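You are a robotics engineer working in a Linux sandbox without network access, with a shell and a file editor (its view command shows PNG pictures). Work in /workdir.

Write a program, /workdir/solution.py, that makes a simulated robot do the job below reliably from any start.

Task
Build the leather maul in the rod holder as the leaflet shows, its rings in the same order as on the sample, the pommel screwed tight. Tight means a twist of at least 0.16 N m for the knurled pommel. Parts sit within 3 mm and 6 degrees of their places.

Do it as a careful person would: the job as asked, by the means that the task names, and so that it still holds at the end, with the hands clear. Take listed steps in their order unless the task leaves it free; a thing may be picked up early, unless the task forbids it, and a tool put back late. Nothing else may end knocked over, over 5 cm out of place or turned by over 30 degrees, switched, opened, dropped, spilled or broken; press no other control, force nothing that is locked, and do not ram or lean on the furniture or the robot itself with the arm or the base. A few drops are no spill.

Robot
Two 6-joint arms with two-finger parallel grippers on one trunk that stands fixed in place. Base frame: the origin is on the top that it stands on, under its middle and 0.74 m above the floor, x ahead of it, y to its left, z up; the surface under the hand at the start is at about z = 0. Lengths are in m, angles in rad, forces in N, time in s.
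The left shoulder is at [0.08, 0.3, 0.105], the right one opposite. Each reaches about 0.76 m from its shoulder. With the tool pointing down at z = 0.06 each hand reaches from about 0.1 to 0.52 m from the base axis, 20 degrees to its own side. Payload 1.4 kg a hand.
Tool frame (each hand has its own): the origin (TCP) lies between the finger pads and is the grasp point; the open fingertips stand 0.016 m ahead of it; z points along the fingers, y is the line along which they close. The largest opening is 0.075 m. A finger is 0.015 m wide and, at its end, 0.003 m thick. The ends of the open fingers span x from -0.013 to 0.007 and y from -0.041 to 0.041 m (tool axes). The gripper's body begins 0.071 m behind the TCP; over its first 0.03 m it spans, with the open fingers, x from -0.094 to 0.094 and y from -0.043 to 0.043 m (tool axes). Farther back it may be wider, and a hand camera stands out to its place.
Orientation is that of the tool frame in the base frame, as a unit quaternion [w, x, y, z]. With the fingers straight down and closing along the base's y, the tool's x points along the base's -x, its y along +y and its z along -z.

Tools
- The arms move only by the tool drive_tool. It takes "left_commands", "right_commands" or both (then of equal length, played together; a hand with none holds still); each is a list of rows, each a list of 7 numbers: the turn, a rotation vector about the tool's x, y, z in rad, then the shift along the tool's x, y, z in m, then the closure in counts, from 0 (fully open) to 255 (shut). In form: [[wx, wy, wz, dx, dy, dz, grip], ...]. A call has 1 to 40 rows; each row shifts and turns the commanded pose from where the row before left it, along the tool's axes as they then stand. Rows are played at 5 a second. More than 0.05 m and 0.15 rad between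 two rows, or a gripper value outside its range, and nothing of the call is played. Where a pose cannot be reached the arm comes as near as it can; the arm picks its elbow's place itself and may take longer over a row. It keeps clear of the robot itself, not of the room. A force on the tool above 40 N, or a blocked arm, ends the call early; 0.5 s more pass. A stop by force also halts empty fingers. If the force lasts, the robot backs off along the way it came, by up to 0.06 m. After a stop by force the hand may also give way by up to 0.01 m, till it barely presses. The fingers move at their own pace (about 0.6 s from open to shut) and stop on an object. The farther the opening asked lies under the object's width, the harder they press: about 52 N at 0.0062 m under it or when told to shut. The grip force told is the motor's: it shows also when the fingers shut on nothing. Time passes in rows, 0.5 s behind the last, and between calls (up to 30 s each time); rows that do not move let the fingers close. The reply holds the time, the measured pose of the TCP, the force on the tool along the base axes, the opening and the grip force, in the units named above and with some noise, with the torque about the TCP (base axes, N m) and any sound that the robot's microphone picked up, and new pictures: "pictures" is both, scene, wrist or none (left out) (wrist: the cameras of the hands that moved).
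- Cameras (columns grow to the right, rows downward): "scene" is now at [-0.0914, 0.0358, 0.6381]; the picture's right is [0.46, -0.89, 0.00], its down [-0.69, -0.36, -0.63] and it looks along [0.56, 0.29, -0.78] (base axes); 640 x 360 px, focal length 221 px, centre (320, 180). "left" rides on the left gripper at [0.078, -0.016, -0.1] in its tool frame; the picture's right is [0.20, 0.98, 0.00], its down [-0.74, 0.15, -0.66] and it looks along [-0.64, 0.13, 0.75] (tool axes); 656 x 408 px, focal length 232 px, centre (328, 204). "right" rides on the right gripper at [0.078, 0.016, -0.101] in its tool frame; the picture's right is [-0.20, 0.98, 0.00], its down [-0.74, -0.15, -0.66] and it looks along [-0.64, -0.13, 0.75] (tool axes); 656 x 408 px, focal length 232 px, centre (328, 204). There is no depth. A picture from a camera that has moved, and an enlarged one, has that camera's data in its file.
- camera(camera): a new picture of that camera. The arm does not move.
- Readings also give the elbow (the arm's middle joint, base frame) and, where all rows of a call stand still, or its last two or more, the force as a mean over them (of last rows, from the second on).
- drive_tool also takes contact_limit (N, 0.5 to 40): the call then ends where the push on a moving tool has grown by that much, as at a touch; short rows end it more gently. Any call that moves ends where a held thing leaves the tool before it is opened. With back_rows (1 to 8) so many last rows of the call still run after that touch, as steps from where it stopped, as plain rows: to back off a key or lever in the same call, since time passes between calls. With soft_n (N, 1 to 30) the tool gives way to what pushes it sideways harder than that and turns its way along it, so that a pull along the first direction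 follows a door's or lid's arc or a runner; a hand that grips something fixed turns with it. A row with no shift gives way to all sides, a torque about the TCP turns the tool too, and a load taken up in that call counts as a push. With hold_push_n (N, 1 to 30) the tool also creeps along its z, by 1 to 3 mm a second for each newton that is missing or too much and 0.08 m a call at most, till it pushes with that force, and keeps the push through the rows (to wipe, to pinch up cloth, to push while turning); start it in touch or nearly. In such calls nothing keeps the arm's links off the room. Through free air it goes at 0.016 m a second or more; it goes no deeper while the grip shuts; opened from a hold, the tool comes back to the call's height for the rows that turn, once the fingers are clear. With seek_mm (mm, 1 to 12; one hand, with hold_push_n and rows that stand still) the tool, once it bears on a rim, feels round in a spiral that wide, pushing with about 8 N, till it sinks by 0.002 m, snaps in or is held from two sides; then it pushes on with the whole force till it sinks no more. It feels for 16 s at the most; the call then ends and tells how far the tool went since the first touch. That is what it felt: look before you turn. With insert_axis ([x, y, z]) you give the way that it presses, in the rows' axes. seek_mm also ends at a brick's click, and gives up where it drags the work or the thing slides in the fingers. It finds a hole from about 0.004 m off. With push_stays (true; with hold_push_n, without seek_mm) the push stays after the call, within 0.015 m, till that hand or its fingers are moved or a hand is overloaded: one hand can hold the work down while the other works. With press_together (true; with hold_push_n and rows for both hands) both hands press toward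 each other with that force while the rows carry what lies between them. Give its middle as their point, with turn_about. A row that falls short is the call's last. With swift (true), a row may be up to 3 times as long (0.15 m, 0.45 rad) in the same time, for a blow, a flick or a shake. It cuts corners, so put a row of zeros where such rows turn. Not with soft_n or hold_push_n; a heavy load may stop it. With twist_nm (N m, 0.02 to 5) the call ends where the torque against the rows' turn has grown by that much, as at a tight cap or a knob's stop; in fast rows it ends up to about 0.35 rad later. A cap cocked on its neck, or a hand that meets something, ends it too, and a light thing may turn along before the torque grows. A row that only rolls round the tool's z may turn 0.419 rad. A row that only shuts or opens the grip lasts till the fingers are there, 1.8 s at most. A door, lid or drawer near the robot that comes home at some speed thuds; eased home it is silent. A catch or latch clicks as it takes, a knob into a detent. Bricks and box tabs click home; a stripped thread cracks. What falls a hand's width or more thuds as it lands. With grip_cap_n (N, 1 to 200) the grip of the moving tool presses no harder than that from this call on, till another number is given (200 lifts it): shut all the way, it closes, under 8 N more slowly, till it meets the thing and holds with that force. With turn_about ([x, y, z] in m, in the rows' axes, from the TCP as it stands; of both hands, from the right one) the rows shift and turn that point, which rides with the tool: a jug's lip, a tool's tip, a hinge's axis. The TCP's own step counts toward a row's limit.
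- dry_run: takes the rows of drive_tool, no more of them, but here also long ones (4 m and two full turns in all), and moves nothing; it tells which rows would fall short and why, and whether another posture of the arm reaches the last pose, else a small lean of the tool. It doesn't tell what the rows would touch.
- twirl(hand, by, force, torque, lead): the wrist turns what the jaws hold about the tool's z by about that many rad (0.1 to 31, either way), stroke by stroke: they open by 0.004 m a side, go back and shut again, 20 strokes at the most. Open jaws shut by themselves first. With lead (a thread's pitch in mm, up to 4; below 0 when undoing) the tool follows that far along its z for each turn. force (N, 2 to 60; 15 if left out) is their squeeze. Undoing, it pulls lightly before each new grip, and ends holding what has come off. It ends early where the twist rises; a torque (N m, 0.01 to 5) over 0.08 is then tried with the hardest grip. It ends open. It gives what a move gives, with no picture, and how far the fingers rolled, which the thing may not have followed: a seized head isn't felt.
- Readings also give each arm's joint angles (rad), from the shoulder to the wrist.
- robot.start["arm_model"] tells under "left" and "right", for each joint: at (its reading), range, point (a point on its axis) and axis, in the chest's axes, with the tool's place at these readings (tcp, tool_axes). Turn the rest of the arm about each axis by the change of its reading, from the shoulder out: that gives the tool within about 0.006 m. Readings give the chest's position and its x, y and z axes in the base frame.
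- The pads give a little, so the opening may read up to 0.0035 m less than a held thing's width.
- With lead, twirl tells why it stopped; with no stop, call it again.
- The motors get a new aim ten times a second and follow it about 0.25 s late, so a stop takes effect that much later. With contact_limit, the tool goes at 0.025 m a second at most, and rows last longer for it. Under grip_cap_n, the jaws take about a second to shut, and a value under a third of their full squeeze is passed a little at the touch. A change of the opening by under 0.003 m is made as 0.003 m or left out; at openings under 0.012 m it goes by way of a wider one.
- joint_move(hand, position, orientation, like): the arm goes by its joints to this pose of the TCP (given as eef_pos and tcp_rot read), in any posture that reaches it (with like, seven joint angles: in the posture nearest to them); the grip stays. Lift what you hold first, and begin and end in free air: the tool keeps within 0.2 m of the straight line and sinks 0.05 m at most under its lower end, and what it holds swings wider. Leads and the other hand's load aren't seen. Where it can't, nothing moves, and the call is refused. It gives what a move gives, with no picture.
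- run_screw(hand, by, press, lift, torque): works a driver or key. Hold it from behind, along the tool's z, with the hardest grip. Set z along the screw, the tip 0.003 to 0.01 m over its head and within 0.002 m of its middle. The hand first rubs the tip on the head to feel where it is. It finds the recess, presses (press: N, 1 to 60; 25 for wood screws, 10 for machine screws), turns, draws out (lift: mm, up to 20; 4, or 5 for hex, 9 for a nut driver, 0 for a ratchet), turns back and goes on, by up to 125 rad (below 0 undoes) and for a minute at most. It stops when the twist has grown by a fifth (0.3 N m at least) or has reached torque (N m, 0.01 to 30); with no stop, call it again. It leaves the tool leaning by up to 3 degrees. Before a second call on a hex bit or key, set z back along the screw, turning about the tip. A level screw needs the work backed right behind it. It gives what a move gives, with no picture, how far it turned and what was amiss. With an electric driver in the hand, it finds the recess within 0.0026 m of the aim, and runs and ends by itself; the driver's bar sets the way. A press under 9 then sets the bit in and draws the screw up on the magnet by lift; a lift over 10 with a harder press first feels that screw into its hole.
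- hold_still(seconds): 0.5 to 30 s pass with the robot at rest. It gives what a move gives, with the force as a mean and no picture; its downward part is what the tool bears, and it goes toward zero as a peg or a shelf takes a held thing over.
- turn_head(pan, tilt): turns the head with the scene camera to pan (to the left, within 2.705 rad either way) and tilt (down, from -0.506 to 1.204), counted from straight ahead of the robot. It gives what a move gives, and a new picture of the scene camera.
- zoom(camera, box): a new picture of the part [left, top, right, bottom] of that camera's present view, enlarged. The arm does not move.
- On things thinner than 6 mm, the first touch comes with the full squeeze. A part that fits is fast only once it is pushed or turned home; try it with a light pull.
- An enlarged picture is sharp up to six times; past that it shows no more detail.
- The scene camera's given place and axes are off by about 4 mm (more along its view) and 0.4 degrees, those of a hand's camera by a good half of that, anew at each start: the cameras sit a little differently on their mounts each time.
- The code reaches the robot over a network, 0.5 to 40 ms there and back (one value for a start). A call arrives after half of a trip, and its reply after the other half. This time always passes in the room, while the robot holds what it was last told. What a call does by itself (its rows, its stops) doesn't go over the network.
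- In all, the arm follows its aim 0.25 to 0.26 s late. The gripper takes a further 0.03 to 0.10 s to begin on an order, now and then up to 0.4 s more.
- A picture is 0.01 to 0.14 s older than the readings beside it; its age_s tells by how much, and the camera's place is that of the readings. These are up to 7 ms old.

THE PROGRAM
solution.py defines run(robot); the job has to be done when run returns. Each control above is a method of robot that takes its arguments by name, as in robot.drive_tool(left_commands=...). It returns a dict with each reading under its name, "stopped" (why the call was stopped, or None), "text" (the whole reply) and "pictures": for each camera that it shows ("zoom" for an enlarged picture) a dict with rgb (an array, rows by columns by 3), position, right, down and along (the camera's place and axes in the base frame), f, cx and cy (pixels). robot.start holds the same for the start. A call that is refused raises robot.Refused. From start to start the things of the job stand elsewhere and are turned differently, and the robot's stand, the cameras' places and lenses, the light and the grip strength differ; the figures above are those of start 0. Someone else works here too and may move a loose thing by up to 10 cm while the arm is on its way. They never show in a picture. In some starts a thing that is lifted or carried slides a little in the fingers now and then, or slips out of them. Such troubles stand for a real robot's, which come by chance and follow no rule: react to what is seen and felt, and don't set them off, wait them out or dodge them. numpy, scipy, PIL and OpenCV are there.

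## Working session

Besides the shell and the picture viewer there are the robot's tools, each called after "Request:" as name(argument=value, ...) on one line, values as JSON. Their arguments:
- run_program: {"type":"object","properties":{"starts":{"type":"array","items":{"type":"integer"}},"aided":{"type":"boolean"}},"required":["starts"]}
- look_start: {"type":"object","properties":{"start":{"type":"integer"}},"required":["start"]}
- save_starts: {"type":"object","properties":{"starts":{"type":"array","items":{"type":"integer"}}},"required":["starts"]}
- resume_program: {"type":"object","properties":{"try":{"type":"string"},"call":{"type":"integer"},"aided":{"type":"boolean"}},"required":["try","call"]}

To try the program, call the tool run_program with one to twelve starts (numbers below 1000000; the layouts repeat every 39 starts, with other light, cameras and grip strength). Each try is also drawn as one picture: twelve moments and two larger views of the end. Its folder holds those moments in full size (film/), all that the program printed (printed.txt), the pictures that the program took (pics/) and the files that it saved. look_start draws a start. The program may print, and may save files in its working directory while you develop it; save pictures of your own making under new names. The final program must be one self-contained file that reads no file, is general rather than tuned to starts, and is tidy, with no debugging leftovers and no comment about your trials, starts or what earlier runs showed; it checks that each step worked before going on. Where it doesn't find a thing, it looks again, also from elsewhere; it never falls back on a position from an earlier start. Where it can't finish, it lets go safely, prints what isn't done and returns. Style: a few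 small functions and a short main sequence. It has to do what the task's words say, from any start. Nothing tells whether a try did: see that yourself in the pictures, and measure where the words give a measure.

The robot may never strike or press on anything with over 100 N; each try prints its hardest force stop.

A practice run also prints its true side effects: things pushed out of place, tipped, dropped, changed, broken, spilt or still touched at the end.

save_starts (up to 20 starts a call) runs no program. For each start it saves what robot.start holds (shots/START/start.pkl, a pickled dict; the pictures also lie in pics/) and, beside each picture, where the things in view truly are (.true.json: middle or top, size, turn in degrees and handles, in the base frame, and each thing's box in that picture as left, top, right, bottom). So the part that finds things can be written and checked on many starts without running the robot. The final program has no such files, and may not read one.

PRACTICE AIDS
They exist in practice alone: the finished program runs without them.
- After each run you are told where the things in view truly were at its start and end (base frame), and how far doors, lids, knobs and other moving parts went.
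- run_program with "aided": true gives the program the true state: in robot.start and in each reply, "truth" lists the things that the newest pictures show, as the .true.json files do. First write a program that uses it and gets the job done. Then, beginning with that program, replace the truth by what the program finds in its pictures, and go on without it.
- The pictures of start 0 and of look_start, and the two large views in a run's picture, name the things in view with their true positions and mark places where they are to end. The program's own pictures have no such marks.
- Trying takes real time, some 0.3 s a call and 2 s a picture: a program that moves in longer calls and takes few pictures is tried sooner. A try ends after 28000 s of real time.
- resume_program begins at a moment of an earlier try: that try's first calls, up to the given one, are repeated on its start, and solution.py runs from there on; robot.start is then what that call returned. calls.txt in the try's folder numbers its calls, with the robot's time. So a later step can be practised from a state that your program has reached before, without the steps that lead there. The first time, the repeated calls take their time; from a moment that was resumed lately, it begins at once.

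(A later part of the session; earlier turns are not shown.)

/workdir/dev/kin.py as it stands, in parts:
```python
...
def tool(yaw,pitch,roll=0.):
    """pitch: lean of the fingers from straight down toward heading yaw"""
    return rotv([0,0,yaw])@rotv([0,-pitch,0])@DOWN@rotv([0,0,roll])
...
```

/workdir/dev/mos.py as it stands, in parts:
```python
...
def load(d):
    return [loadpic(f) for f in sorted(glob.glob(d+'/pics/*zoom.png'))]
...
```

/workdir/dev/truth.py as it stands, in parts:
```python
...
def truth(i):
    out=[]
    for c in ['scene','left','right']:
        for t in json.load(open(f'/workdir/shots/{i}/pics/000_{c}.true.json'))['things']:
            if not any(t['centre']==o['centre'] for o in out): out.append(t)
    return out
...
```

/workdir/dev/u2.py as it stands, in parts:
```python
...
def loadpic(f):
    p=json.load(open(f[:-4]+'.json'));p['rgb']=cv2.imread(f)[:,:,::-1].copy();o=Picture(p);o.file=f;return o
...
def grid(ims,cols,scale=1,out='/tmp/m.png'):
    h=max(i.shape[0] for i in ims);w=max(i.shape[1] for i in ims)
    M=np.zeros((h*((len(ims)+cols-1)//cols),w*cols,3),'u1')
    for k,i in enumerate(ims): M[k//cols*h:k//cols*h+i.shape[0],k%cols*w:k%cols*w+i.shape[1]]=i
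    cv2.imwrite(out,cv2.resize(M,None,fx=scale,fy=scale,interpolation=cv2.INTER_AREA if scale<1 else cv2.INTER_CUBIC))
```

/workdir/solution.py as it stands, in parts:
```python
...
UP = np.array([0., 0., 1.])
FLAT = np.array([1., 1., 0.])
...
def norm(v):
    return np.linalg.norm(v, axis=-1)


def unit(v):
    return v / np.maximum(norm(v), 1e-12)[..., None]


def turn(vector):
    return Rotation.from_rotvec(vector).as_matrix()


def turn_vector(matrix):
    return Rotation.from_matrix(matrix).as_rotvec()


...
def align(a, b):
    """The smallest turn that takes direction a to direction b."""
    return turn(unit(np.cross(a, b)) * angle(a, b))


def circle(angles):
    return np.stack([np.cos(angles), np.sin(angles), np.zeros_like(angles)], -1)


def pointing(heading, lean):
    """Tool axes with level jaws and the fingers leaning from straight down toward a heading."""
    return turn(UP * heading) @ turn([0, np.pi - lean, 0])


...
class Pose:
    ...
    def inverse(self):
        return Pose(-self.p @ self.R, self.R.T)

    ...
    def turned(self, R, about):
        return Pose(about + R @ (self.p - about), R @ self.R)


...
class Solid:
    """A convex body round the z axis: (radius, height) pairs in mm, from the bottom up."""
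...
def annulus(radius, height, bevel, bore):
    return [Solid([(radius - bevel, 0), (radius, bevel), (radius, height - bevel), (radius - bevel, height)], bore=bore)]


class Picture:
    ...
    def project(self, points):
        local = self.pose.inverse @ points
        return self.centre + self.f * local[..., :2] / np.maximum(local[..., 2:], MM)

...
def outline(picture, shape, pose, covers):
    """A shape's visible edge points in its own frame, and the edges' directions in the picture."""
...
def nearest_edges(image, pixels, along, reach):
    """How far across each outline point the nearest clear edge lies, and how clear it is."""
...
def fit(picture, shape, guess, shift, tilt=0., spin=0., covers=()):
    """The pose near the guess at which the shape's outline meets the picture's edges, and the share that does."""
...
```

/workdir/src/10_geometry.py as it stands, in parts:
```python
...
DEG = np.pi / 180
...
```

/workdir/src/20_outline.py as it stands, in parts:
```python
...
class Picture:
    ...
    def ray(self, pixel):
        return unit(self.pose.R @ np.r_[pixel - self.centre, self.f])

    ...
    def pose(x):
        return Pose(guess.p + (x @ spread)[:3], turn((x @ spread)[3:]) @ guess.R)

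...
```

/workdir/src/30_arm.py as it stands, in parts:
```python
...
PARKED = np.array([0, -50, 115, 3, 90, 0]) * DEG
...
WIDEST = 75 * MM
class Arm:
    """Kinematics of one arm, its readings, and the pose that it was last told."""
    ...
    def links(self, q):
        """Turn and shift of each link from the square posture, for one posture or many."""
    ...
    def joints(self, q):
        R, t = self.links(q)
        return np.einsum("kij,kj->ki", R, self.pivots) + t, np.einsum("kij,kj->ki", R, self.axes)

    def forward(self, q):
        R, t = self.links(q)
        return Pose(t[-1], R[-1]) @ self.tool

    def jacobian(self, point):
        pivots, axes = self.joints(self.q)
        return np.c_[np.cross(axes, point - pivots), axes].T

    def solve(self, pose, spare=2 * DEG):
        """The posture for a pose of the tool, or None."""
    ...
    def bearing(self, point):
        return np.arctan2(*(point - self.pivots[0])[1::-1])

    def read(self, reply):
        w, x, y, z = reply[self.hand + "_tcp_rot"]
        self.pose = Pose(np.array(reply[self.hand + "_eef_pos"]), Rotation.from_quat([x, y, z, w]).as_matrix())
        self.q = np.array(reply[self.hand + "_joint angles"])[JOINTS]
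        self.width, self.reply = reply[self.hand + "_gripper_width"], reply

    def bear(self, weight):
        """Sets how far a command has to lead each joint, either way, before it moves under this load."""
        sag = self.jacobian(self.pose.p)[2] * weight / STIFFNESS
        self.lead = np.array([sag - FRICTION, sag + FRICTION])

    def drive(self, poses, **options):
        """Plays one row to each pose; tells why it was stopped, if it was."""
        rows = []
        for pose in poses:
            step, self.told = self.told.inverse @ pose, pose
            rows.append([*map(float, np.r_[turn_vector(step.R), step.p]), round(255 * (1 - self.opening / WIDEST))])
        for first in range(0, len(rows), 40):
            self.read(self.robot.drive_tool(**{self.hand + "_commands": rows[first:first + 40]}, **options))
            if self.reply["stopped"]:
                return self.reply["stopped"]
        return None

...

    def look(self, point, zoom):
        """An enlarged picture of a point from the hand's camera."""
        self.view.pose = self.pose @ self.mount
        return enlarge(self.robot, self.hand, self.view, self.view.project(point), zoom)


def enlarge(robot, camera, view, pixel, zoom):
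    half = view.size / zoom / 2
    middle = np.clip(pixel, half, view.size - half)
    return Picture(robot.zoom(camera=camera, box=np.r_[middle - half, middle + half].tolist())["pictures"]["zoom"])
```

Request:
run_program(starts=[139,121])

```text
start 139: the program ran to its end; ended at 5 s after 3 calls; force stops 0; side effects: none; picture: runs/023_start139/film.png
truly, at the start (base frame, m): rod holder middle [0.31, -0.043, 0.016], turned -90.0 degrees; maul rod middle [0.182, 0.321, 0.114], turned -56.0 degrees; rawhide disc middle [0.472, 0.414, 0.008], turned -62.0 degrees; rawhide disc middle [0.155, 0.152, 0.008], turned 58.0 degrees; rawhide disc middle [0.254, 0.102, 0.017], turned -90.0 degrees; rawhide disc middle [0.474, 0.315, 0.008], turned -170.0 degrees; rawhide disc middle [0.329, 0.147, 0.017], turned -90.0 degrees; brass collar middle [0.43, 0.234, 0.014], turned -124.0 degrees; leather ring middle [0.422, -0.216, 0.014], turned 157.0 degrees; leather ring middle [0.258, -0.402, 0.014], turned 101.0 degrees; leather ring middle [0.452, -0.456, 0.005], turned 140.0 degrees; leather ring middle [0.362, -0.148, 0.014], turned -42.0 degrees; leather ring middle [0.18, -0.168, 0.005], turned 88.0 degrees; leather ring middle [0.501, -0.361, 0.005], turned 77.0 degrees; leather ring middle [0.076, -0.162, 0.005], turned 144.0 degrees; leather ring middle [0.333, -0.247, 0.014], turned -15.0 degrees
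truly, at the end (base frame, m): rod holder middle [0.31, -0.043, 0.016], turned -90.0 degrees; rawhide disc middle [0.472, 0.414, 0.008], turned -62.0 degrees; rawhide disc middle [0.474, 0.315, 0.008], turned -170.0 degrees; rawhide disc middle [0.329, 0.147, 0.017], turned -90.0 degrees; brass collar middle [0.43, 0.234, 0.014], turned -124.0 degrees; leather ring middle [0.422, -0.216, 0.014], turned 157.0 degrees; leather ring middle [0.452, -0.456, 0.005], turned 140.0 degrees; leather ring middle [0.362, -0.148, 0.014], turned -42.0 degrees; leather ring middle [0.501, -0.361, 0.005], turned 77.0 degrees; leather ring middle [0.333, -0.247, 0.014], turned -15.0 degrees; leather ring middle [0.434, -0.282, 0.014], turned -112.0 degrees; steel washer middle [0.404, 0.112, 0.021], turned -90.0 degrees; knurled pommel middle [0.335, -0.458, 0.013], turned 176.0 degrees; maul parts board middle [0.33, -0.277, 0.005], turned -90.0 degrees; maul parts board middle [0.33, 0.192, 0.013], turned -90.0 degrees; mounted sample middle [0.581, 0.224, 0.13], turned -88.0 degrees

start 121: the program ran to its end; ended at 5 s after 3 calls; force stops 0; side effects: none; picture: runs/023_start121/film.png
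truly, at the start (base frame, m): rod holder middle [0.31, 0.157, 0.016], turned -90.0 degrees; maul rod middle [0.45, 0.535, 0.114], turned -118.0 degrees; rawhide disc middle [0.118, 0.422, 0.008], turned 148.0 degrees; rawhide disc middle [0.254, 0.302, 0.017], turned -90.0 degrees; rawhide disc middle [0.39, 0.674, 0.008], turned -56.0 degrees; rawhide disc middle [0.329, 0.347, 0.017], turned -90.0 degrees; brass collar middle [0.46, 0.449, 0.009], turned 60.0 degrees; leather ring middle [0.451, 0.031, 0.014], turned -2.0 degrees; leather ring middle [0.452, -0.068, 0.014], turned 75.0 degrees; leather ring middle [0.409, 0.107, 0.005], turned -102.0 degrees; leather ring middle [0.245, -0.104, 0.014], turned -7.0 degrees; leather ring middle [0.202, 0.086, 0.005], turned 172.0 degrees; leather ring middle [0.493, -0.153, 0.005], turned 138.0 degrees; leather ring middle [0.41, -0.265, 0.005], turned 54.0 degrees; leather ring middle [0.107, -0.026, 0.005], turned -17.0 degrees; leather ring middle [0.304, -0.121, 0.014], turned 149.0 degrees
truly, at the end (base frame, m): rod holder middle [0.31, 0.157, 0.016], turned -90.0 degrees; maul rod middle [0.45, 0.535, 0.114], turned -118.0 degrees; rawhide disc middle [0.118, 0.422, 0.008], turned 148.0 degrees; rawhide disc middle [0.254, 0.302, 0.017], turned -90.0 degrees; rawhide disc middle [0.39, 0.674, 0.008], turned -56.0 degrees; rawhide disc middle [0.329, 0.347, 0.017], turned -90.0 degrees; brass collar middle [0.46, 0.449, 0.009], turned 60.0 degrees; leather ring middle [0.451, 0.031, 0.014], turned -2.0 degrees; leather ring middle [0.452, -0.068, 0.014], turned 75.0 degrees; leather ring middle [0.409, 0.107, 0.005], turned -102.0 degrees; leather ring middle [0.245, -0.104, 0.014], turned -7.0 degrees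; leather ring middle [0.41, -0.265, 0.005], turned 54.0 degrees; leather ring middle [0.304, -0.121, 0.014], turned 149.0 degrees; leather ring middle [0.283, -0.047, 0.014], turned 34.0 degrees; steel washer middle [0.404, 0.312, 0.021], turned -90.0 degrees; maul parts board middle [0.33, 0.392, 0.013], turned -90.0 degrees
```

```bash
cd /workdir; ls runs/023_start139/pics; cd dev; python3 - <<'E'
from u2 import *
ims=[]
for r in('023_start139','023_start121'):
    fs=sorted(glob.glob(f'/workdir/runs/{r}/pics/*scene.png'))[-3:]
    ims+= [cv2.imread(fs[i]) for i in (2,0,1)]
grid(ims,3,.8)
E
```

```text
000_left.json
000_left.png
000_right.json
000_right.png
000_scene.json
000_scene.png
001_scene.json
001_scene.png
002_scene.json
002_scene.png
003_scene.json
003_scene.png
```

View /tmp/m.png

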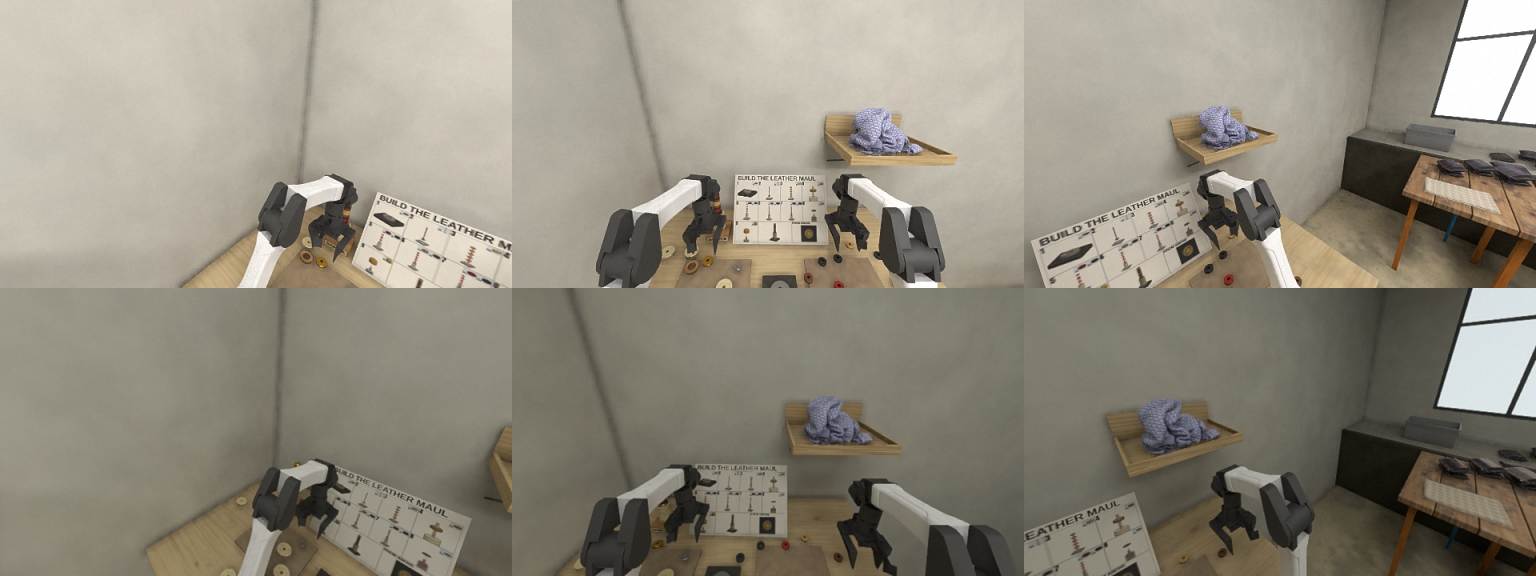

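```bash
cd /workdir/dev; python3 - <<'E'
from u2 import *
A=loadpic('/workdir/runs/023_start139/pics/001_scene.png');B=loadpic('/workdir/runs/023_start121/pics/001_scene.png')
print(A.f,B.f,A.pose.p,B.pose.p)
def tri(ua,ub):
    o=[A.pose.p-[.31,-.043,0],B.pose.p-[.31,.157,0]];d=[A.ray(np.array(ua,float)),B.ray(np.array(ub,float))]
    M=sum(np.eye(3)-np.outer(v,v) for v in d);b=sum((np.eye(3)-np.outer(v,v))@p for v,p in zip(d,o));return np.linalg.solve(M,b)*1e3
a=cv2.resize(A.rgb[100:230,370:580,::-1],None,fx=4,fy=4,interpolation=cv2.INTER_CUBIC);b=cv2.resize(B.rgb[100:230,310:520,::-1],None,fx=4,fy=4,interpolation=cv2.INTER_CUBIC)
grid([a,b],2)
print(tri((423.7,206),(365,208.7)),tri((555,206),(486,208.7)))
print(tri((392,143),(341,143)))
E
```

```text
220.4 224.2 [-0.07 -0.    0.69] [-0.07  0.    0.69]
[ 277.91 -302.02  350.23] [ 162.4  -599.82  409.55]
[ 465.65 -234.67  526.65]
```

View /tmp/m.png

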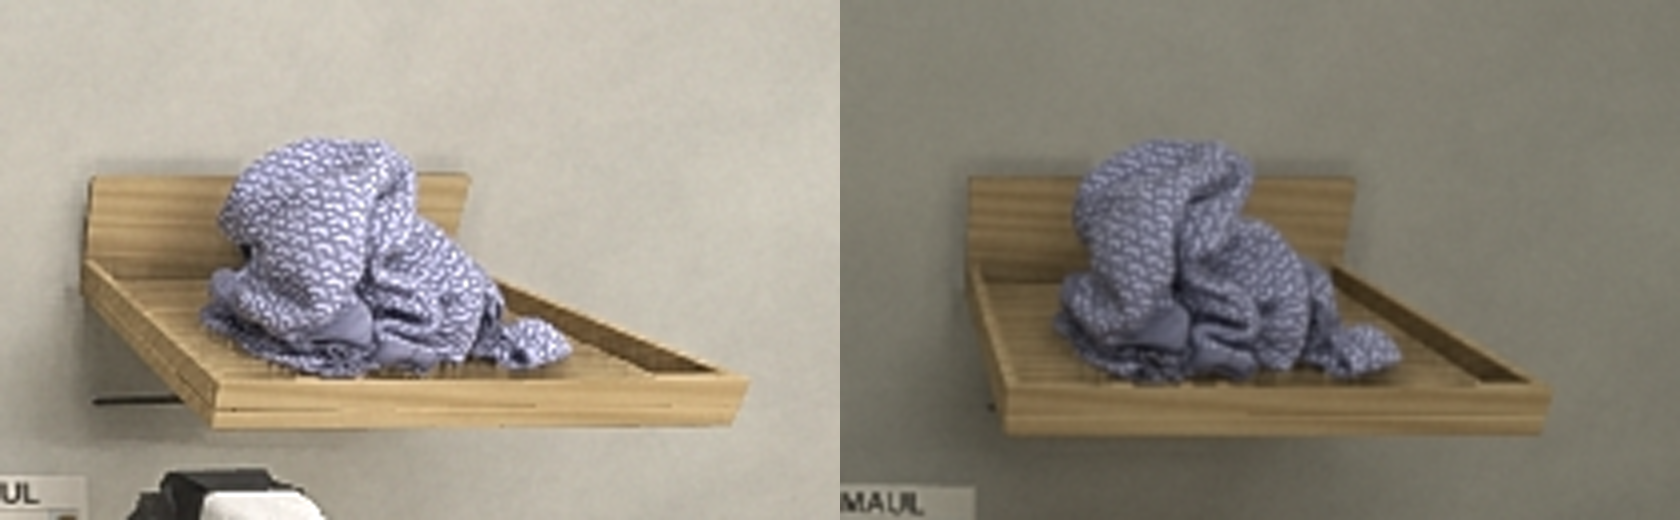

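```bash
cd /workdir/dev; python3 - <<'E'
from u2 import *
A=loadpic('/workdir/runs/023_start139/pics/001_scene.png');B=loadpic('/workdir/runs/023_start121/pics/001_scene.png')
def tri(ua,ub):
    ua=np.array(ua)/4+[370,100];ub=(np.array(ub)-[840,0])/4+[310,100]
    o=[A.pose.p-[.31,-.043,0],B.pose.p-[.31,.157,0]];d=[A.ray(np.array(ua,float)),B.ray(np.array(ub,float))]
    M=sum(np.eye(3)-np.outer(v,v) for v in d);b=sum((np.eye(3)-np.outer(v,v))@p for v,p in zip(d,o));return np.linalg.solve(M,b)*1e3
print(tri((213,428),(1005,435)),tri((733,425),(1543,435)),tri((90,177),(968,178)),tri((470,176),(1355,178)),tri((82,292),(967,292)),tri((95,402),(990,408)))
E
```

```text
[ 161.84 -239.67  408.24] [ 173.85 -608.72  403.2 ] [ 471.76 -239.21  520.2 ] [ 470.62 -606.24  520.91] [ 462.66 -241.21  407.56] [ 464.29 -269.25  282.89]
```

```bash
cd /workdir/dev; cat >> u2.py <<'E'
class Stub:
    def __init__(s,n):
        s.start=pickle.load(open(f'/workdir/shots/{n}/start.pkl','rb'))
def arms_of(n):
    r=Stub(n);return [Arm(r,h) for h in('left','right')]
E
python3 - <<'E'
from u2 import *
np.set_printoptions(precision=3)
T,q=pickle.load(open('/workdir/runs/020_start139/truth.pkl','rb'))
L,R=arms_of(22)
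for qq in(R.q,q[1]):
    print(qq/DEG,R.forward(qq).p,R.forward(qq).axis);print(R.joints(qq)[0])
for n in range(39):
    L,R=arms_of(n);t=json.load(open(f'/workdir/shots/{n}/pics/000_scene.true.json'))
    T,q=pickle.load(open((glob.glob(f'/workdir/runs/0[12]*_start{117+n}/truth.pkl')+glob.glob(f'/workdir/runs/018_start{n}/truth.pkl'))[0],'rb'))
    g=lambda k:np.array([x['centre'] for x in T if x['name']==k][0])
    print(n,'H',g('rod holder')[:2],'L',L.pose.p,'R',R.pose.p,'rod',g('maul rod'), (q[0]-PARKED).round(1).any(),(q[1]-PARKED).round(1).any())
E
```

```text
[ 0.516 25.325 75.516 79.813 89.095  1.089] [ 0.398 -0.294  0.117] [-0.012  0.016 -1.   ]
[[ 0.06  -0.3    0.064]
 [ 0.08  -0.3    0.105]
 [ 0.193 -0.299  0.344]
 [ 0.445 -0.297  0.356]
 [ 0.484 -0.296  0.282]
 [ 0.444 -0.296  0.247]]
[ 0.688 17.876 76.375 78.724 89.611  1.089] [ 0.396 -0.294  0.154] [ 0.122  0.008 -0.992]
[[ 0.06  -0.3    0.064]
 [ 0.08  -0.3    0.105]
 [ 0.161 -0.299  0.356]
 [ 0.41  -0.296  0.398]
 [ 0.458 -0.295  0.329]
 [ 0.423 -0.295  0.289]]
0 H [0.26  0.207] L [0.398 0.293 0.116] R [ 0.306 -0.294  0.124] rod [0.406 0.553 0.114] False False
1 H [ 0.31  -0.143] L [0.398 0.293 0.116] R [ 0.399 -0.294  0.123] rod [0.181 0.225 0.114] False False
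2 H [0.31  0.157] L [0.399 0.293 0.122] R [ 0.305 -0.294  0.124] rod [0.404 0.486 0.125] False False
3 H [0.31  0.107] L [0.398 0.294 0.115] R [ 0.307 -0.294  0.124] rod [0.563 0.344 0.018] False False
4 H [0.31  0.157] L [0.399 0.293 0.115] R [ 0.306 -0.294  0.123] rod [0.45  0.535 0.114] False False
5 H [0.26  0.207] L [0.397 0.292 0.116] R [ 0.306 -0.294  0.124] rod [0.258 0.532 0.123] False False
6 H [0.31  0.157] L [0.398 0.292 0.115] R [ 0.306 -0.294  0.124] rod [0.418 0.552 0.114] False False
7 H [0.31  0.107] L [0.399 0.293 0.111] R [ 0.306 -0.295  0.124] rod [0.581 0.496 0.016] False False
8 H [0.31  0.057] L [0.398 0.293 0.123] R [ 0.306 -0.294  0.124] rod [0.389 0.483 0.114] False False
9 H [0.31  0.157] L [0.398 0.293 0.119] R [ 0.307 -0.294  0.125] rod [0.361 0.556 0.114] False False
10 H [0.31  0.157] L [0.398 0.293 0.115] R [ 0.306 -0.294  0.124] rod [0.455 0.302 0.016] False False
11 H [0.31  0.107] L [0.398 0.294 0.116] R [ 0.307 -0.294  0.124] rod [0.418 0.498 0.114] False False
12 H [0.31  0.157] L [0.398 0.293 0.116] R [ 0.306 -0.294  0.124] rod [0.357 0.568 0.114] False False
13 H [0.31  0.157] L [0.398 0.293 0.115] R [ 0.306 -0.294  0.124] rod [0.241 0.576 0.114] False False
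14 H [ 0.31  -0.043] L [0.388 0.219 0.114] R [ 0.388 -0.22   0.122] rod [0.47  0.336 0.114] False False
15 H [0.31  0.157] L [0.399 0.293 0.117] R [ 0.307 -0.294  0.125] rod [0.324 0.47  0.123] False False
16 H [0.26  0.207] L [0.399 0.293 0.112] R [ 0.307 -0.294  0.124] rod [0.315 0.591 0.114] False False
17 H [0.31  0.157] L [0.397 0.293 0.115] R [ 0.306 -0.294  0.123] rod [0.334 0.432 0.123] False False
18 H [0.31  0.157] L [0.398 0.293 0.115] R [ 0.305 -0.294  0.123] rod [0.406 0.626 0.016] False False
19 H [0.31  0.107] L [0.398 0.293 0.114] R [ 0.307 -0.294  0.124] rod [0.174 0.46  0.114] False False
20 H [0.26  0.207] L [0.395 0.294 0.117] R [ 0.307 -0.295  0.124] rod [0.322 0.621 0.114] False True
21 H [0.31  0.157] L [0.398 0.293 0.116] R [ 0.306 -0.294  0.124] rod [0.257 0.385 0.123] False False
22 H [ 0.31  -0.043] L [0.389 0.221 0.125] R [ 0.398 -0.293  0.117] rod [0.182 0.321 0.114] False True
23 H [0.31  0.207] L [0.398 0.293 0.109] R [ 0.307 -0.294  0.124] rod [0.451 0.597 0.114] False False
24 H [0.31  0.157] L [0.399 0.293 0.116] R [ 0.307 -0.294  0.124] rod [0.42  0.577 0.114] False False
25 H [0.31  0.057] L [0.389 0.22  0.125] R [ 0.306 -0.295  0.124] rod [0.476 0.354 0.114] False False
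26 H [0.31  0.157] L [0.398 0.293 0.115] R [ 0.307 -0.294  0.124] rod [0.34  0.626 0.016] False False
27 H [0.31  0.157] L [0.398 0.293 0.118] R [ 0.306 -0.294  0.125] rod [0.431 0.401 0.123] False False
28 H [0.31  0.057] L [0.389 0.221 0.124] R [ 0.306 -0.294  0.124] rod [0.471 0.332 0.114] False False
29 H [ 0.31  -0.143] L [0.397 0.293 0.114] R [ 0.398 -0.294  0.121] rod [0.162 0.094 0.114] False False
30 H [ 0.31  -0.143] L [0.398 0.297 0.121] R [ 0.398 -0.294  0.123] rod [0.371 0.285 0.115] False False
31 H [0.31  0.207] L [0.398 0.293 0.115] R [ 0.307 -0.294  0.123] rod [0.573 0.555 0.035] False False
32 H [0.31  0.207] L [0.399 0.294 0.117] R [ 0.306 -0.294  0.125] rod [0.45  0.586 0.114] False False
33 H [0.31  0.157] L [0.398 0.293 0.116] R [ 0.306 -0.294  0.124] rod [0.413 0.425 0.123] False False
34 H [0.31  0.207] L [0.398 0.293 0.116] R [ 0.306 -0.293  0.124] rod [0.297 0.478 0.123] False False
35 H [0.31  0.207] L [0.398 0.294 0.116] R [ 0.306 -0.294  0.124] rod [0.544 0.421 0.017] False False
36 H [0.26  0.207] L [0.398 0.293 0.116] R [ 0.307 -0.295  0.124] rod [0.298 0.675 0.016] False False
37 H [0.31  0.157] L [0.397 0.293 0.115] R [ 0.307 -0.294  0.124] rod [0.436 0.545 0.114] False False
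38 H [0.31  0.107] L [0.399 0.293 0.116] R [ 0.307 -0.294  0.123] rod [0.469 0.419 0.114] False False
```

```bash
cd /workdir
python3 - <<'E'
import re
s=open('src/30_arm.py').read()
a=s.index('    def drive(self');b=s.index('    def look(self')
new='''    def drive(self, poses, step=.045, **options):
        """Moves straight from pose to pose; tells why it was stopped, if it was."""
        rows = []
        for pose in poses:
            shift, spin = pose.p - self.told.p, turn_vector(self.told.R.T @ pose.R)
            count = int(max(norm(shift) / step, norm(spin) / min(3.1 * step + .06, .14))) + 1
            for k in range(count):
                row = np.r_[spin, shift @ self.told.R @ turn(spin * k / count)] / count
                rows.append([*row.tolist(), round(255 * (1 - self.opening / WIDEST))])
            self.told = pose
        for first in range(0, len(rows), 40):
            self.read(self.robot.drive_tool(**{self.hand + "_commands": rows[first:first + 40]}, **options))
            if self.reply["stopped"]:
                return self.reply["stopped"]
        return None

    def sweep(self, start, goal):
        """Poses on the way that is straight in the joints."""
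        R, t = (v[-1] for v in self.links(np.linspace(start, goal, 9)))
        reach = norm(np.diff(R @ self.tool.p + t, axis=0)).max() / .043
        spin = norm(turn_vector(R[1:] @ R[:-1].transpose(0, 2, 1))).max() / .135
        return [self.forward(q) for q in np.linspace(start, goal, int(8 * max(reach, spin)) + 2)[1:]]

    def jump(self, pose):
        """A short move after which the commanded pose is known again."""
        q = np.insert(self.q, 2, 0).tolist()
        orientation = np.roll(Rotation.from_matrix(pose.R).as_quat(), 1).tolist()
        self.read(self.robot.joint_move(hand=self.hand, position=pose.p.tolist(), orientation=orientation, like=q))
        self.told = pose

    def nudge(self, goal, point, slack, tries=5):
        """Brings a point of the tool to its place at the goal, in pulses that break the joints' friction."""
        for _ in range(tries):
            miss = np.r_[goal @ point - self.pose @ point, turn_vector(goal.R @ self.pose.R.T)] / slack
            change = fewest_joints(self.jacobian(self.pose @ point) / np.c_[slack], miss)
            if abs(miss).max() < 1 or not change.any():
                return
            start, way, middle = self.q, np.sign(change), self.lead.mean(0)
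            lead = np.choose(way.astype(int) + 1, [self.lead[0], middle, self.lead[1]])
            push = change + lead + way * np.minimum(.6 * abs(change), abs(lead - middle) / 2)
            self.drive([self.forward(start + push), self.forward(start + change + middle)])
            went = self.q - start
            stuck = way * np.clip(abs(change), .004, .01)
            self.lead += [way < 0, way > 0] * np.where(abs(went) < .0008, stuck, np.clip((change - went) / 2, -.006, .006))

    def jaws(self, opening, **options):
        self.opening = min(opening, WIDEST)
        self.drive([self.told], **options)

'''
s=s[:a]+new+s[b:]
s=s.replace('''def enlarge(''','''def fewest_joints(jacobian, miss):
    """A change of few joints that mends most of the miss."""
    damping = (.03 if abs(miss[3:]).max() < 1 else .0005) * (jacobian ** 2).sum(0)
    used = np.array(list(itertools.product((0, 1), repeat=6)))
    parts = jacobian * used[:, None]
    changes = np.linalg.solve(parts.transpose(0, 2, 1) @ parts + np.diag(damping), (miss @ parts)[..., None])[..., 0]
    costs = norm(miss - changes @ jacobian.T) ** 2 + (used * 1e-4 + changes ** 2) @ damping
    return changes[1:][costs[1:].argmin()]


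def enlarge(''')
open('src/30_arm.py','w').write(s)
E
cat > src/25_parts.py <<'E'


# ---------------------------------------------------------------- the parts

@dataclass(eq=False)
class Kind:
    """A kind of part. Its origin is the middle of its underside."""
    name: str
    shape: list
    weight: float = 0.

    def __post_init__(self):
        self.radius, self.height = (max(getattr(solid, key).max() for solid in self.shape) for key in "rz")


DISC = Kind("rawhide disc", annulus(28, 16, 1, 5.5), .5)
COLLAR = Kind("brass collar", annulus(21, 9, 1, 5.5), 1.)
RING = Kind("leather ring", annulus(16.5, 10.5, 1, 5.5), .1)
WASHER = Kind("steel washer", annulus(15, 3, 1, 5.5), .15)
POMMEL = Kind("pommel", [Solid([(15, 0), (18, 3.2), (18, 17.5), (14.6, 23.5), (13.5, 24.5), (7, 27), (.5, 28.3)])], 1.5)
ROD = Kind("rod", [Solid([(13.8, 0), (13.8, 10)], sides=6), Solid([(26, 10), (26, 15)]),
                   Solid([(5, 15), (5, 226.2), (4, 228)])], 2.5)
HOLDER = Kind("rod holder", [Solid([(34, 18), (34, 32)])])
TIP = [Solid([(5, -110), (5, -1.85), (4, 0)])]


@dataclass(eq=False)
class Part:
    kind: Kind
    pose: Pose
    colour: object = None
E
cat > dev/dbg.py <<'E'


np.set_printoptions(precision=2, suppress=True, linewidth=170)
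def notes(r): return [l for l in r["text"].split("\n") if not l.startswith(("left_","right_","chest","head","time","left joints","right joints"))]
def thing(T,n): return [(t['centre']) for t in T if n in t['name']]
_N=[0]
def show(pic,*items):
    im=np.clip(pic.rgb[:,:,::-1]*1.3,0,255).astype('u1').copy();lab=cv2.GaussianBlur(pic.lab,(0,0),1)
    for shape,pose,*covers in items:
        P,t=outline(pic,shape,pose,covers)
        if len(P)==0: continue
        at=pic.project(pose@P);off,cl=nearest_edges(lab,at,t,2)
        for u,o,c in zip(at,off,cl): cv2.circle(im,tuple(int(v) for v in u),1,(0,255,0) if c>.3 and abs(o)<1.2 else (0,0,255),-1)
    _N[0]+=1;cv2.imwrite('dbg%03d.jpg'%_N[0],im);return _N[0]
def resumed(robot):
    robot.start.setdefault('pictures',{})
    for h in('left','right'):
        if h not in robot.start['pictures']: robot.start['pictures'][h]=robot.camera(camera=h)['pictures'][h]
E
cat > dev/p1.py <<'E'
def run(robot):
    resumed(robot)
    a=Arm(robot,'left');a.jump(a.pose);a.bear(0)
    tip=Pose(np.array([.31,.157,.249]));S=POMMEL.shape
    d=Pose(np.array([.136,.109,0.]))
    pic=a.look(d.p,4);d,q=fit(pic,S,d,.005,.04);show(pic,(S,d));print(d.p*1e3,d.axis,q)
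    R=align(UP,d.axis)@pointing(a.bearing(d.p)+35*DEG,36*DEG)
    g=Pose(d@[0,0,.013]-R@[-.002,0,.006],R)
    a.nudge(g,np.zeros(3),[.0015,.0015,.001,.03,.03,.05])
    for i in range(3):
        pic=a.look(d.p,4);d,q=fit(pic,S,d,.003,.03);show(pic,(S,d));held=a.pose.inverse@d;print('in hand',held.p*1e3,held.axis,q,a.width)
        if i==0: a.jaws(0,grip_cap_n=25)
        if i==1: a.drive([a.told+[0,0,.06]]);d=a.pose@held
    a.jump(Pose(np.array([.2,.1,.32]),pointing(a.bearing(d.p)+35*DEG,40*DEG)))
    Rp=pointing(a.bearing(tip.p)+30*DEG,36*DEG)
    def goal(dz,psi=0):
        R=turn(tip.axis*psi)@align(Rp@held.axis,tip.axis)@Rp
        return Pose(tip@[0,0,dz]-R@held.p,R)
    def look(s,k=3.5):
        nonlocal tip,held
        pic=a.look(a.pose@held.p-[0,0,.008],k)
        p,q=fit(pic,S,a.pose@held,.002,.03);held=a.pose.inverse@p
        tip,q2=fit(pic,TIP,tip,s,s*8,covers=[(S,p)]);n=show(pic,(S,p),(TIP,tip,(S,p)))
        f=unit(a.pose.axis*FLAT);B=np.array([f,np.cross(UP,f),UP])
        print(n,'rel fwd,left,up',B@(tip.inverse@p.p)*1e3,'tilt',B@np.cross(tip.axis,p.axis)/DEG,'q %.2f %.2f'%(q,q2),'tip',tip.p*1e3,tip.axis,held.p*1e3)
    a.jump(goal(.035));look(.006,2.5);a.bear(1.5)
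    a.nudge(goal(.015),held.p,[.002,.002,.003,.02,.02,.05]);look(.002)
    for i in range(2):
        a.nudge(goal(.003),held.p,[.0004,.0004,.001,.02,.02,.1]);look(.001)
    t0=tip
    a.nudge(goal(-.004),held.p,[.0004,.0004,.001,.05,.05,.1],1);look(.001);print(notes(a.reply))
    a.drive([a.told+[0,0,-.008]],.004);look(.001);print(notes(a.reply))
    for s in range(6):
        c=a.told@held.p;s0=a.told;z0=(a.pose@held.p)[2];R0=a.pose.R
        r=a.drive([s0.turned(turn(-t0.axis*k*6*DEG),c) for k in range(1,11)])
        T=a.reply['truth'];print(s,'turned',turn_vector(a.pose.R@R0.T)/DEG,a.reply['left_ft_force'],a.reply['left_torque'],thing(T,'rod'),thing(T,'pommel'),notes(a.reply),'dz',((a.pose@held.p)[2]-z0)*1e3,'off',(a.pose@held.p-t0.p)*1e3);look(.003)
        z=(t0.inverse@(a.pose@held.p))[2]
        a.jaws(.06);look(.004);print(thing(a.reply['truth'],'pommel'))
        tip=t0
        a.drive([goal(z,-k*6*DEG) for k in range(10,-1,-1)]);a.bear(0)
        a.nudge(goal(z),held.p,[.002,.002,.002,.03,.03,.1]);look(.004)
        a.jaws(0);a.drive([a.told+[0,0,-.005]])
E
cat src/[0-8]*.py dev/dbg.py dev/p1.py > solution.py; sed -n 78,86p runs/016_start4/calls.txt; python3 -c "
import sys;sys.path.insert(0,'dev')
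from u2 import *
L,R=arms_of(4);print(L.range/DEG);print(len(L.sweep(L.q,PARKED)));print(fewest_joints(L.jacobian(L.pose.p)/np.c_[[.001,.001,.001,.03,.03,.03]],np.array([2,0,1,0,0,0.])))"
```

```text
78 92.5 s joint_move
79 94.0 s joint_move
80 95.4 s joint_move
81 95.5 s zoom
82 96.2 s drive_tool
83 96.2 s zoom
[[-148.  173.]
 [ -88.  118.]
 [   2.  175.]
 [ -88.   88.]
 [   2.  178.]
 [-118.  118.]]
15
[ 0.    0.   -0.01 -0.    0.    0.  ]
```

Request:
resume_program(try="016_start4", call=82, aided=true)

```text
start 4: the program ran to its end; ended at 200 s after 90 calls; force stops 0; side effects: ml rod is still touched; picture: runs/024_start4/film.png
truly, at the start (base frame, m): rod holder middle [0.31, 0.157, 0.016], turned -90.0 degrees; maul rod middle [0.45, 0.535, 0.114], turned -118.0 degrees; rawhide disc middle [0.118, 0.422, 0.008], turned 148.0 degrees; rawhide disc middle [0.254, 0.302, 0.017], turned -90.0 degrees; rawhide disc middle [0.39, 0.674, 0.008], turned -56.0 degrees; rawhide disc middle [0.329, 0.347, 0.017], turned -90.0 degrees; brass collar middle [0.46, 0.449, 0.009], turned 60.0 degrees; leather ring middle [0.451, 0.031, 0.014], turned -2.0 degrees; leather ring middle [0.452, -0.068, 0.014], turned 75.0 degrees; leather ring middle [0.409, 0.107, 0.005], turned -102.0 degrees; leather ring middle [0.245, -0.104, 0.014], turned -7.0 degrees; leather ring middle [0.202, 0.086, 0.005], turned 172.0 degrees; leather ring middle [0.493, -0.153, 0.005], turned 138.0 degrees; leather ring middle [0.41, -0.265, 0.005], turned 54.0 degrees; leather ring middle [0.107, -0.026, 0.005], turned -17.0 degrees; leather ring middle [0.304, -0.121, 0.014], turned 149.0 degrees
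truly, at the end (base frame, m): rod holder middle [0.31, 0.157, 0.016], turned -90.0 degrees; maul rod middle [0.312, 0.159, 0.136], turned -149.0 degrees; rawhide disc middle [0.212, 0.392, 0.015], turned -21.0 degrees; rawhide disc middle [0.269, 0.339, 0.017], turned -121.0 degrees; rawhide disc middle [0.39, 0.674, 0.008], turned -56.0 degrees; rawhide disc middle [0.328, 0.346, 0.017], turned -90.0 degrees; brass collar middle [0.46, 0.448, 0.009], turned 61.0 degrees; leather ring middle [0.451, 0.031, 0.014], turned -2.0 degrees; leather ring middle [0.452, -0.068, 0.014], turned 75.0 degrees; leather ring middle [0.409, 0.107, 0.005], turned -102.0 degrees; leather ring middle [0.245, -0.104, 0.014], turned -7.0 degrees; leather ring middle [0.202, 0.086, 0.005], turned 172.0 degrees; leather ring middle [0.493, -0.153, 0.005], turned 138.0 degrees; leather ring middle [0.41, -0.265, 0.005], turned 54.0 degrees; leather ring middle [0.107, -0.026, 0.005], turned -17.0 degrees; leather ring middle [0.304, -0.121, 0.014], turned 149.0 degrees
[-5.3, 0.3, 0.5] [-0.31, 0.11, 0.23] [[0.31, 0.157, 0.016], [0.31, 0.156, 0.135]] [] [] dz -0.665600666672761 off [-0.81 -3.62 -7.86]
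17 rel fwd,left,up [ 3.49 -2.02 -9.34] tilt [ 5.48 -1.38  0.16] q 0.17 0.75 tip [309.76 161.96 229.93] [-0.01  0.03  1.  ] [ 7.18 -0.84 26.37]
18 rel fwd,left,up [  2.59   1.4  -11.96] tilt [5.5  0.77 0.11] q 0.20 0.70 tip [311.52 162.56 229.9 ] [0.   0.03 1.  ] [ 7.45  2.98 26.28]
[]
19 rel fwd,left,up [  3.61   2.6  -11.17] tilt [-0.04 -0.53 -0.  ] q 0.19 0.91 tip [306.7  160.13 229.94] [-0.04 -0.    1.  ] [ 6.3   1.83 27.81]
3 turned [  2.73  -0.76 -57.66] [-5.8, 1.0, 0.3] [-0.15, 0.05, 0.17] [[0.31, 0.157, 0.016], [0.309, 0.156, 0.135]] [] [] dz 0.07702898949252246 off [  2.43  -2.77 -11.11]
20 rel fwd,left,up [  4.61  -0.22 -11.83] tilt [1.04 2.28 0.  ] q 0.18 0.72 tip [309.31 161.59 229.91] [-0.    0.03  1.  ] [ 4.94  0.46 29.26]
21 rel fwd,left,up [  2.08   0.41 -17.64] tilt [ 0.03  4.6  -0.1 ] q 0.18 0.68 tip [311.57 161.99 229.88] [0.01 0.03 1.  ] [ 6.77  2.88 29.74]
[]
22 rel fwd,left,up [  2.53  -0.37 -12.06] tilt [-0.3  -3.21 -0.01] q 0.25 0.88 tip [308.03 160.67 230.01] [-0.03  0.    1.  ] [ 5.04 -0.11 29.52]
4 turned [  2.5   -0.47 -57.21] [-3.9, 0.5, 0.1] [-0.28, 0.09, 0.18] [[0.31, 0.157, 0.016], [0.309, 0.155, 0.136]] [] [] dz 0.07973434613128827 off [  1.54  -5.3  -12.28]
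23 rel fwd,left,up [  2.29   0.31 -10.7 ] tilt [-0.31 -3.14  0.01] q 0.15 0.77 tip [309.45 159.56 230.04] [-0.01  0.02  1.  ] [ 4.64  0.6  27.92]
24 rel fwd,left,up [  3.2   -4.81 -11.94] tilt [ 1.27 -2.57  0.13] q 0.17 0.81 tip [312.08 162.14 229.91] [-0.    0.05  1.  ] [ 3.47 -1.92 26.96]
[]
25 rel fwd,left,up [ 1.13  0.78 -9.18] tilt [ 0.31 -0.94  0.01] q 0.26 0.87 tip [308.24 160.86 230.01] [-0.04 -0.    1.  ] [ 1.37 -4.17 25.6 ]
5 turned [  5.48  -1.56 -57.76] [0.1, 1.2, -0.3] [-0.02, -0.04, -0.11] [[0.31, 0.157, 0.016], [0.313, 0.152, 0.136]] [] ['stopped in row 10 (left hand): the held thing left the tool; the commanded pose is now the measured one'] dz -2.5605956244531267 off [  2.61  -3.8  -11.66]
26 rel fwd,left,up [ -5.22  -1.18 -11.93] tilt [3.9  0.03 0.16] q 0.15 0.73 tip [313.8  155.87 230.31] [-0.02  0.04  1.  ] [ 2.29 -6.37 25.02]
27 rel fwd,left,up [ -0.53  -8.51 -13.09] tilt [ 4.55 -3.36  0.19] q 0.24 0.75 tip [311.63 161.47 230.16] [0.   0.03 1.  ] [  2.26 -11.34  25.35]
[]
28 rel fwd,left,up [  2.01   1.5  -11.9 ] tilt [ 0.54 -1.35  0.03] q 0.21 0.87 tip [307.32 160.24 229.95] [-0.05 -0.    1.  ] [  0.98 -11.59  25.17]
```

```bash
cd /workdir; head -22 runs/024_start4/printed.txt | cut -c1-230; cd dev; python3 - <<'E'
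from u2 import *
ims=[cv2.imread('/workdir/runs/024_start4/dbg%03d.jpg'%i) for i in (1,2,3,4,5,8,9,11,12)]
grid(ims,3,.7)
E
```

```text
[135.02 113.04  -2.41] [ 0.03 -0.01  1.  ] 0.6359474448391146
in hand [ 1.98 -5.   21.1 ] [-0.57  0.02 -0.82] 0.6720365468139625 0.0744
in hand [ 5.96  1.68 17.41] [-0.58 -0.   -0.82] 0.5916426236263408 0.0339
in hand [ 7.09  3.01 17.23] [-0.57 -0.01 -0.82] 0.5584306371284409 0.0339
5 rel fwd,left,up [ 3.24 -7.12 42.19] tilt [1.37 3.85 0.06] q 0.68 0.52 tip [308.41 161.88 233.58] [-0.05  0.    1.  ] [ 6.    2.28 17.6 ]
6 rel fwd,left,up [ 4.2   0.71 12.93] tilt [ 0.37 -3.63  0.02] q 0.52 0.57 tip [309.03 160.6  231.59] [-0.05 -0.    1.  ] [ 4.23  2.63 20.63]
7 rel fwd,left,up [ 2.6   0.06 13.89] tilt [-1.63 -4.75 -0.13] q 0.59 0.57 tip [310.34 159.4  231.14] [-0.05 -0.01  1.  ] [ 4.95  1.99 18.43]
8 rel fwd,left,up [12.78 -6.81 14.7 ] tilt [-1.68 -7.08 -0.17] q 0.59 0.18 tip [309.32 162.28 230.05] [-0.05 -0.01  1.  ] [ 3.63  2.04 18.01]
9 rel fwd,left,up [ 8.37 -8.23 -5.02] tilt [-2.54 -6.68 -0.34] q 0.25 0.43 tip [308.98 164.12 230.09] [-0.05 -0.03  1.  ] [ 6.96  2.6  21.55]
[]
10 rel fwd,left,up [ 9.31 -8.02 -5.83] tilt [-3.24 -6.87 -0.42] q 0.26 0.47 tip [309.09 163.71 230.08] [-0.05 -0.04  1.  ] [ 6.44  2.45 22.79]
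[]
0 turned [ 11.14  -5.65 -57.66] [-2.9, 0.2, 5.7] [-0.1, -0.15, 0.17] [[0.31, 0.157, 0.016], [0.316, 0.149, 0.137]] [] [] dz 0.2931172434563478 off [ 16.26 -11.5   -5.38]
11 rel fwd,left,up [ 4.41  4.81 -3.93] tilt [  7.93 -11.6    0.38] q 0.24 0.83 tip [318.37 151.24 230.62] [-0.02  0.03  1.  ] [ 6.27  2.77 20.42]
12 rel fwd,left,up [ -2.42  -7.86 -28.04] tilt [ 8.02 -3.03  0.22] q 0.17 0.53 tip [311.17 164.01 229.43] [0.01 0.03 1.  ] [ 6.97  0.8  20.8 ]
[]
13 rel fwd,left,up [ 2.43  2.37 -4.06] tilt [-0.42 -0.66 -0.02] q 0.21 0.90 tip [307.53 160.37 229.97] [-0.04 -0.    1.  ] [ 5.86  0.06 21.43]
1 turned [  2.25  -0.65 -57.04] [-4.3, 1.1, 0.4] [-0.33, 0.23, 0.25] [[0.31, 0.157, 0.016], [0.309, 0.156, 0.135]] [] [] dz -0.7377063940953998 off [ 0.74 -3.65 -4.95]
14 rel fwd,left,up [ 1.68 -2.54 -4.45] tilt [ 2.03 -3.28  0.06] q 0.18 0.72 tip [309.34 161.85 229.95] [-0.    0.02  1.  ] [ 6.82 -1.33 20.46]
15 rel fwd,left,up [  0.74  -4.79 -10.  ] tilt [ 4.05 -0.66  0.13] q 0.18 0.66 tip [311.83 161.48 229.96] [0.   0.04 1.  ] [ 7.42 -2.8  22.95]
[]
16 rel fwd,left,up [ 1.69  4.86 -6.9 ] tilt [ 0.98 -0.87  0.04] q 0.18 0.88 tip [307.12 160.04 229.96] [-0.04 -0.    1.  ] [ 8.06 -1.6  24.35]
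```

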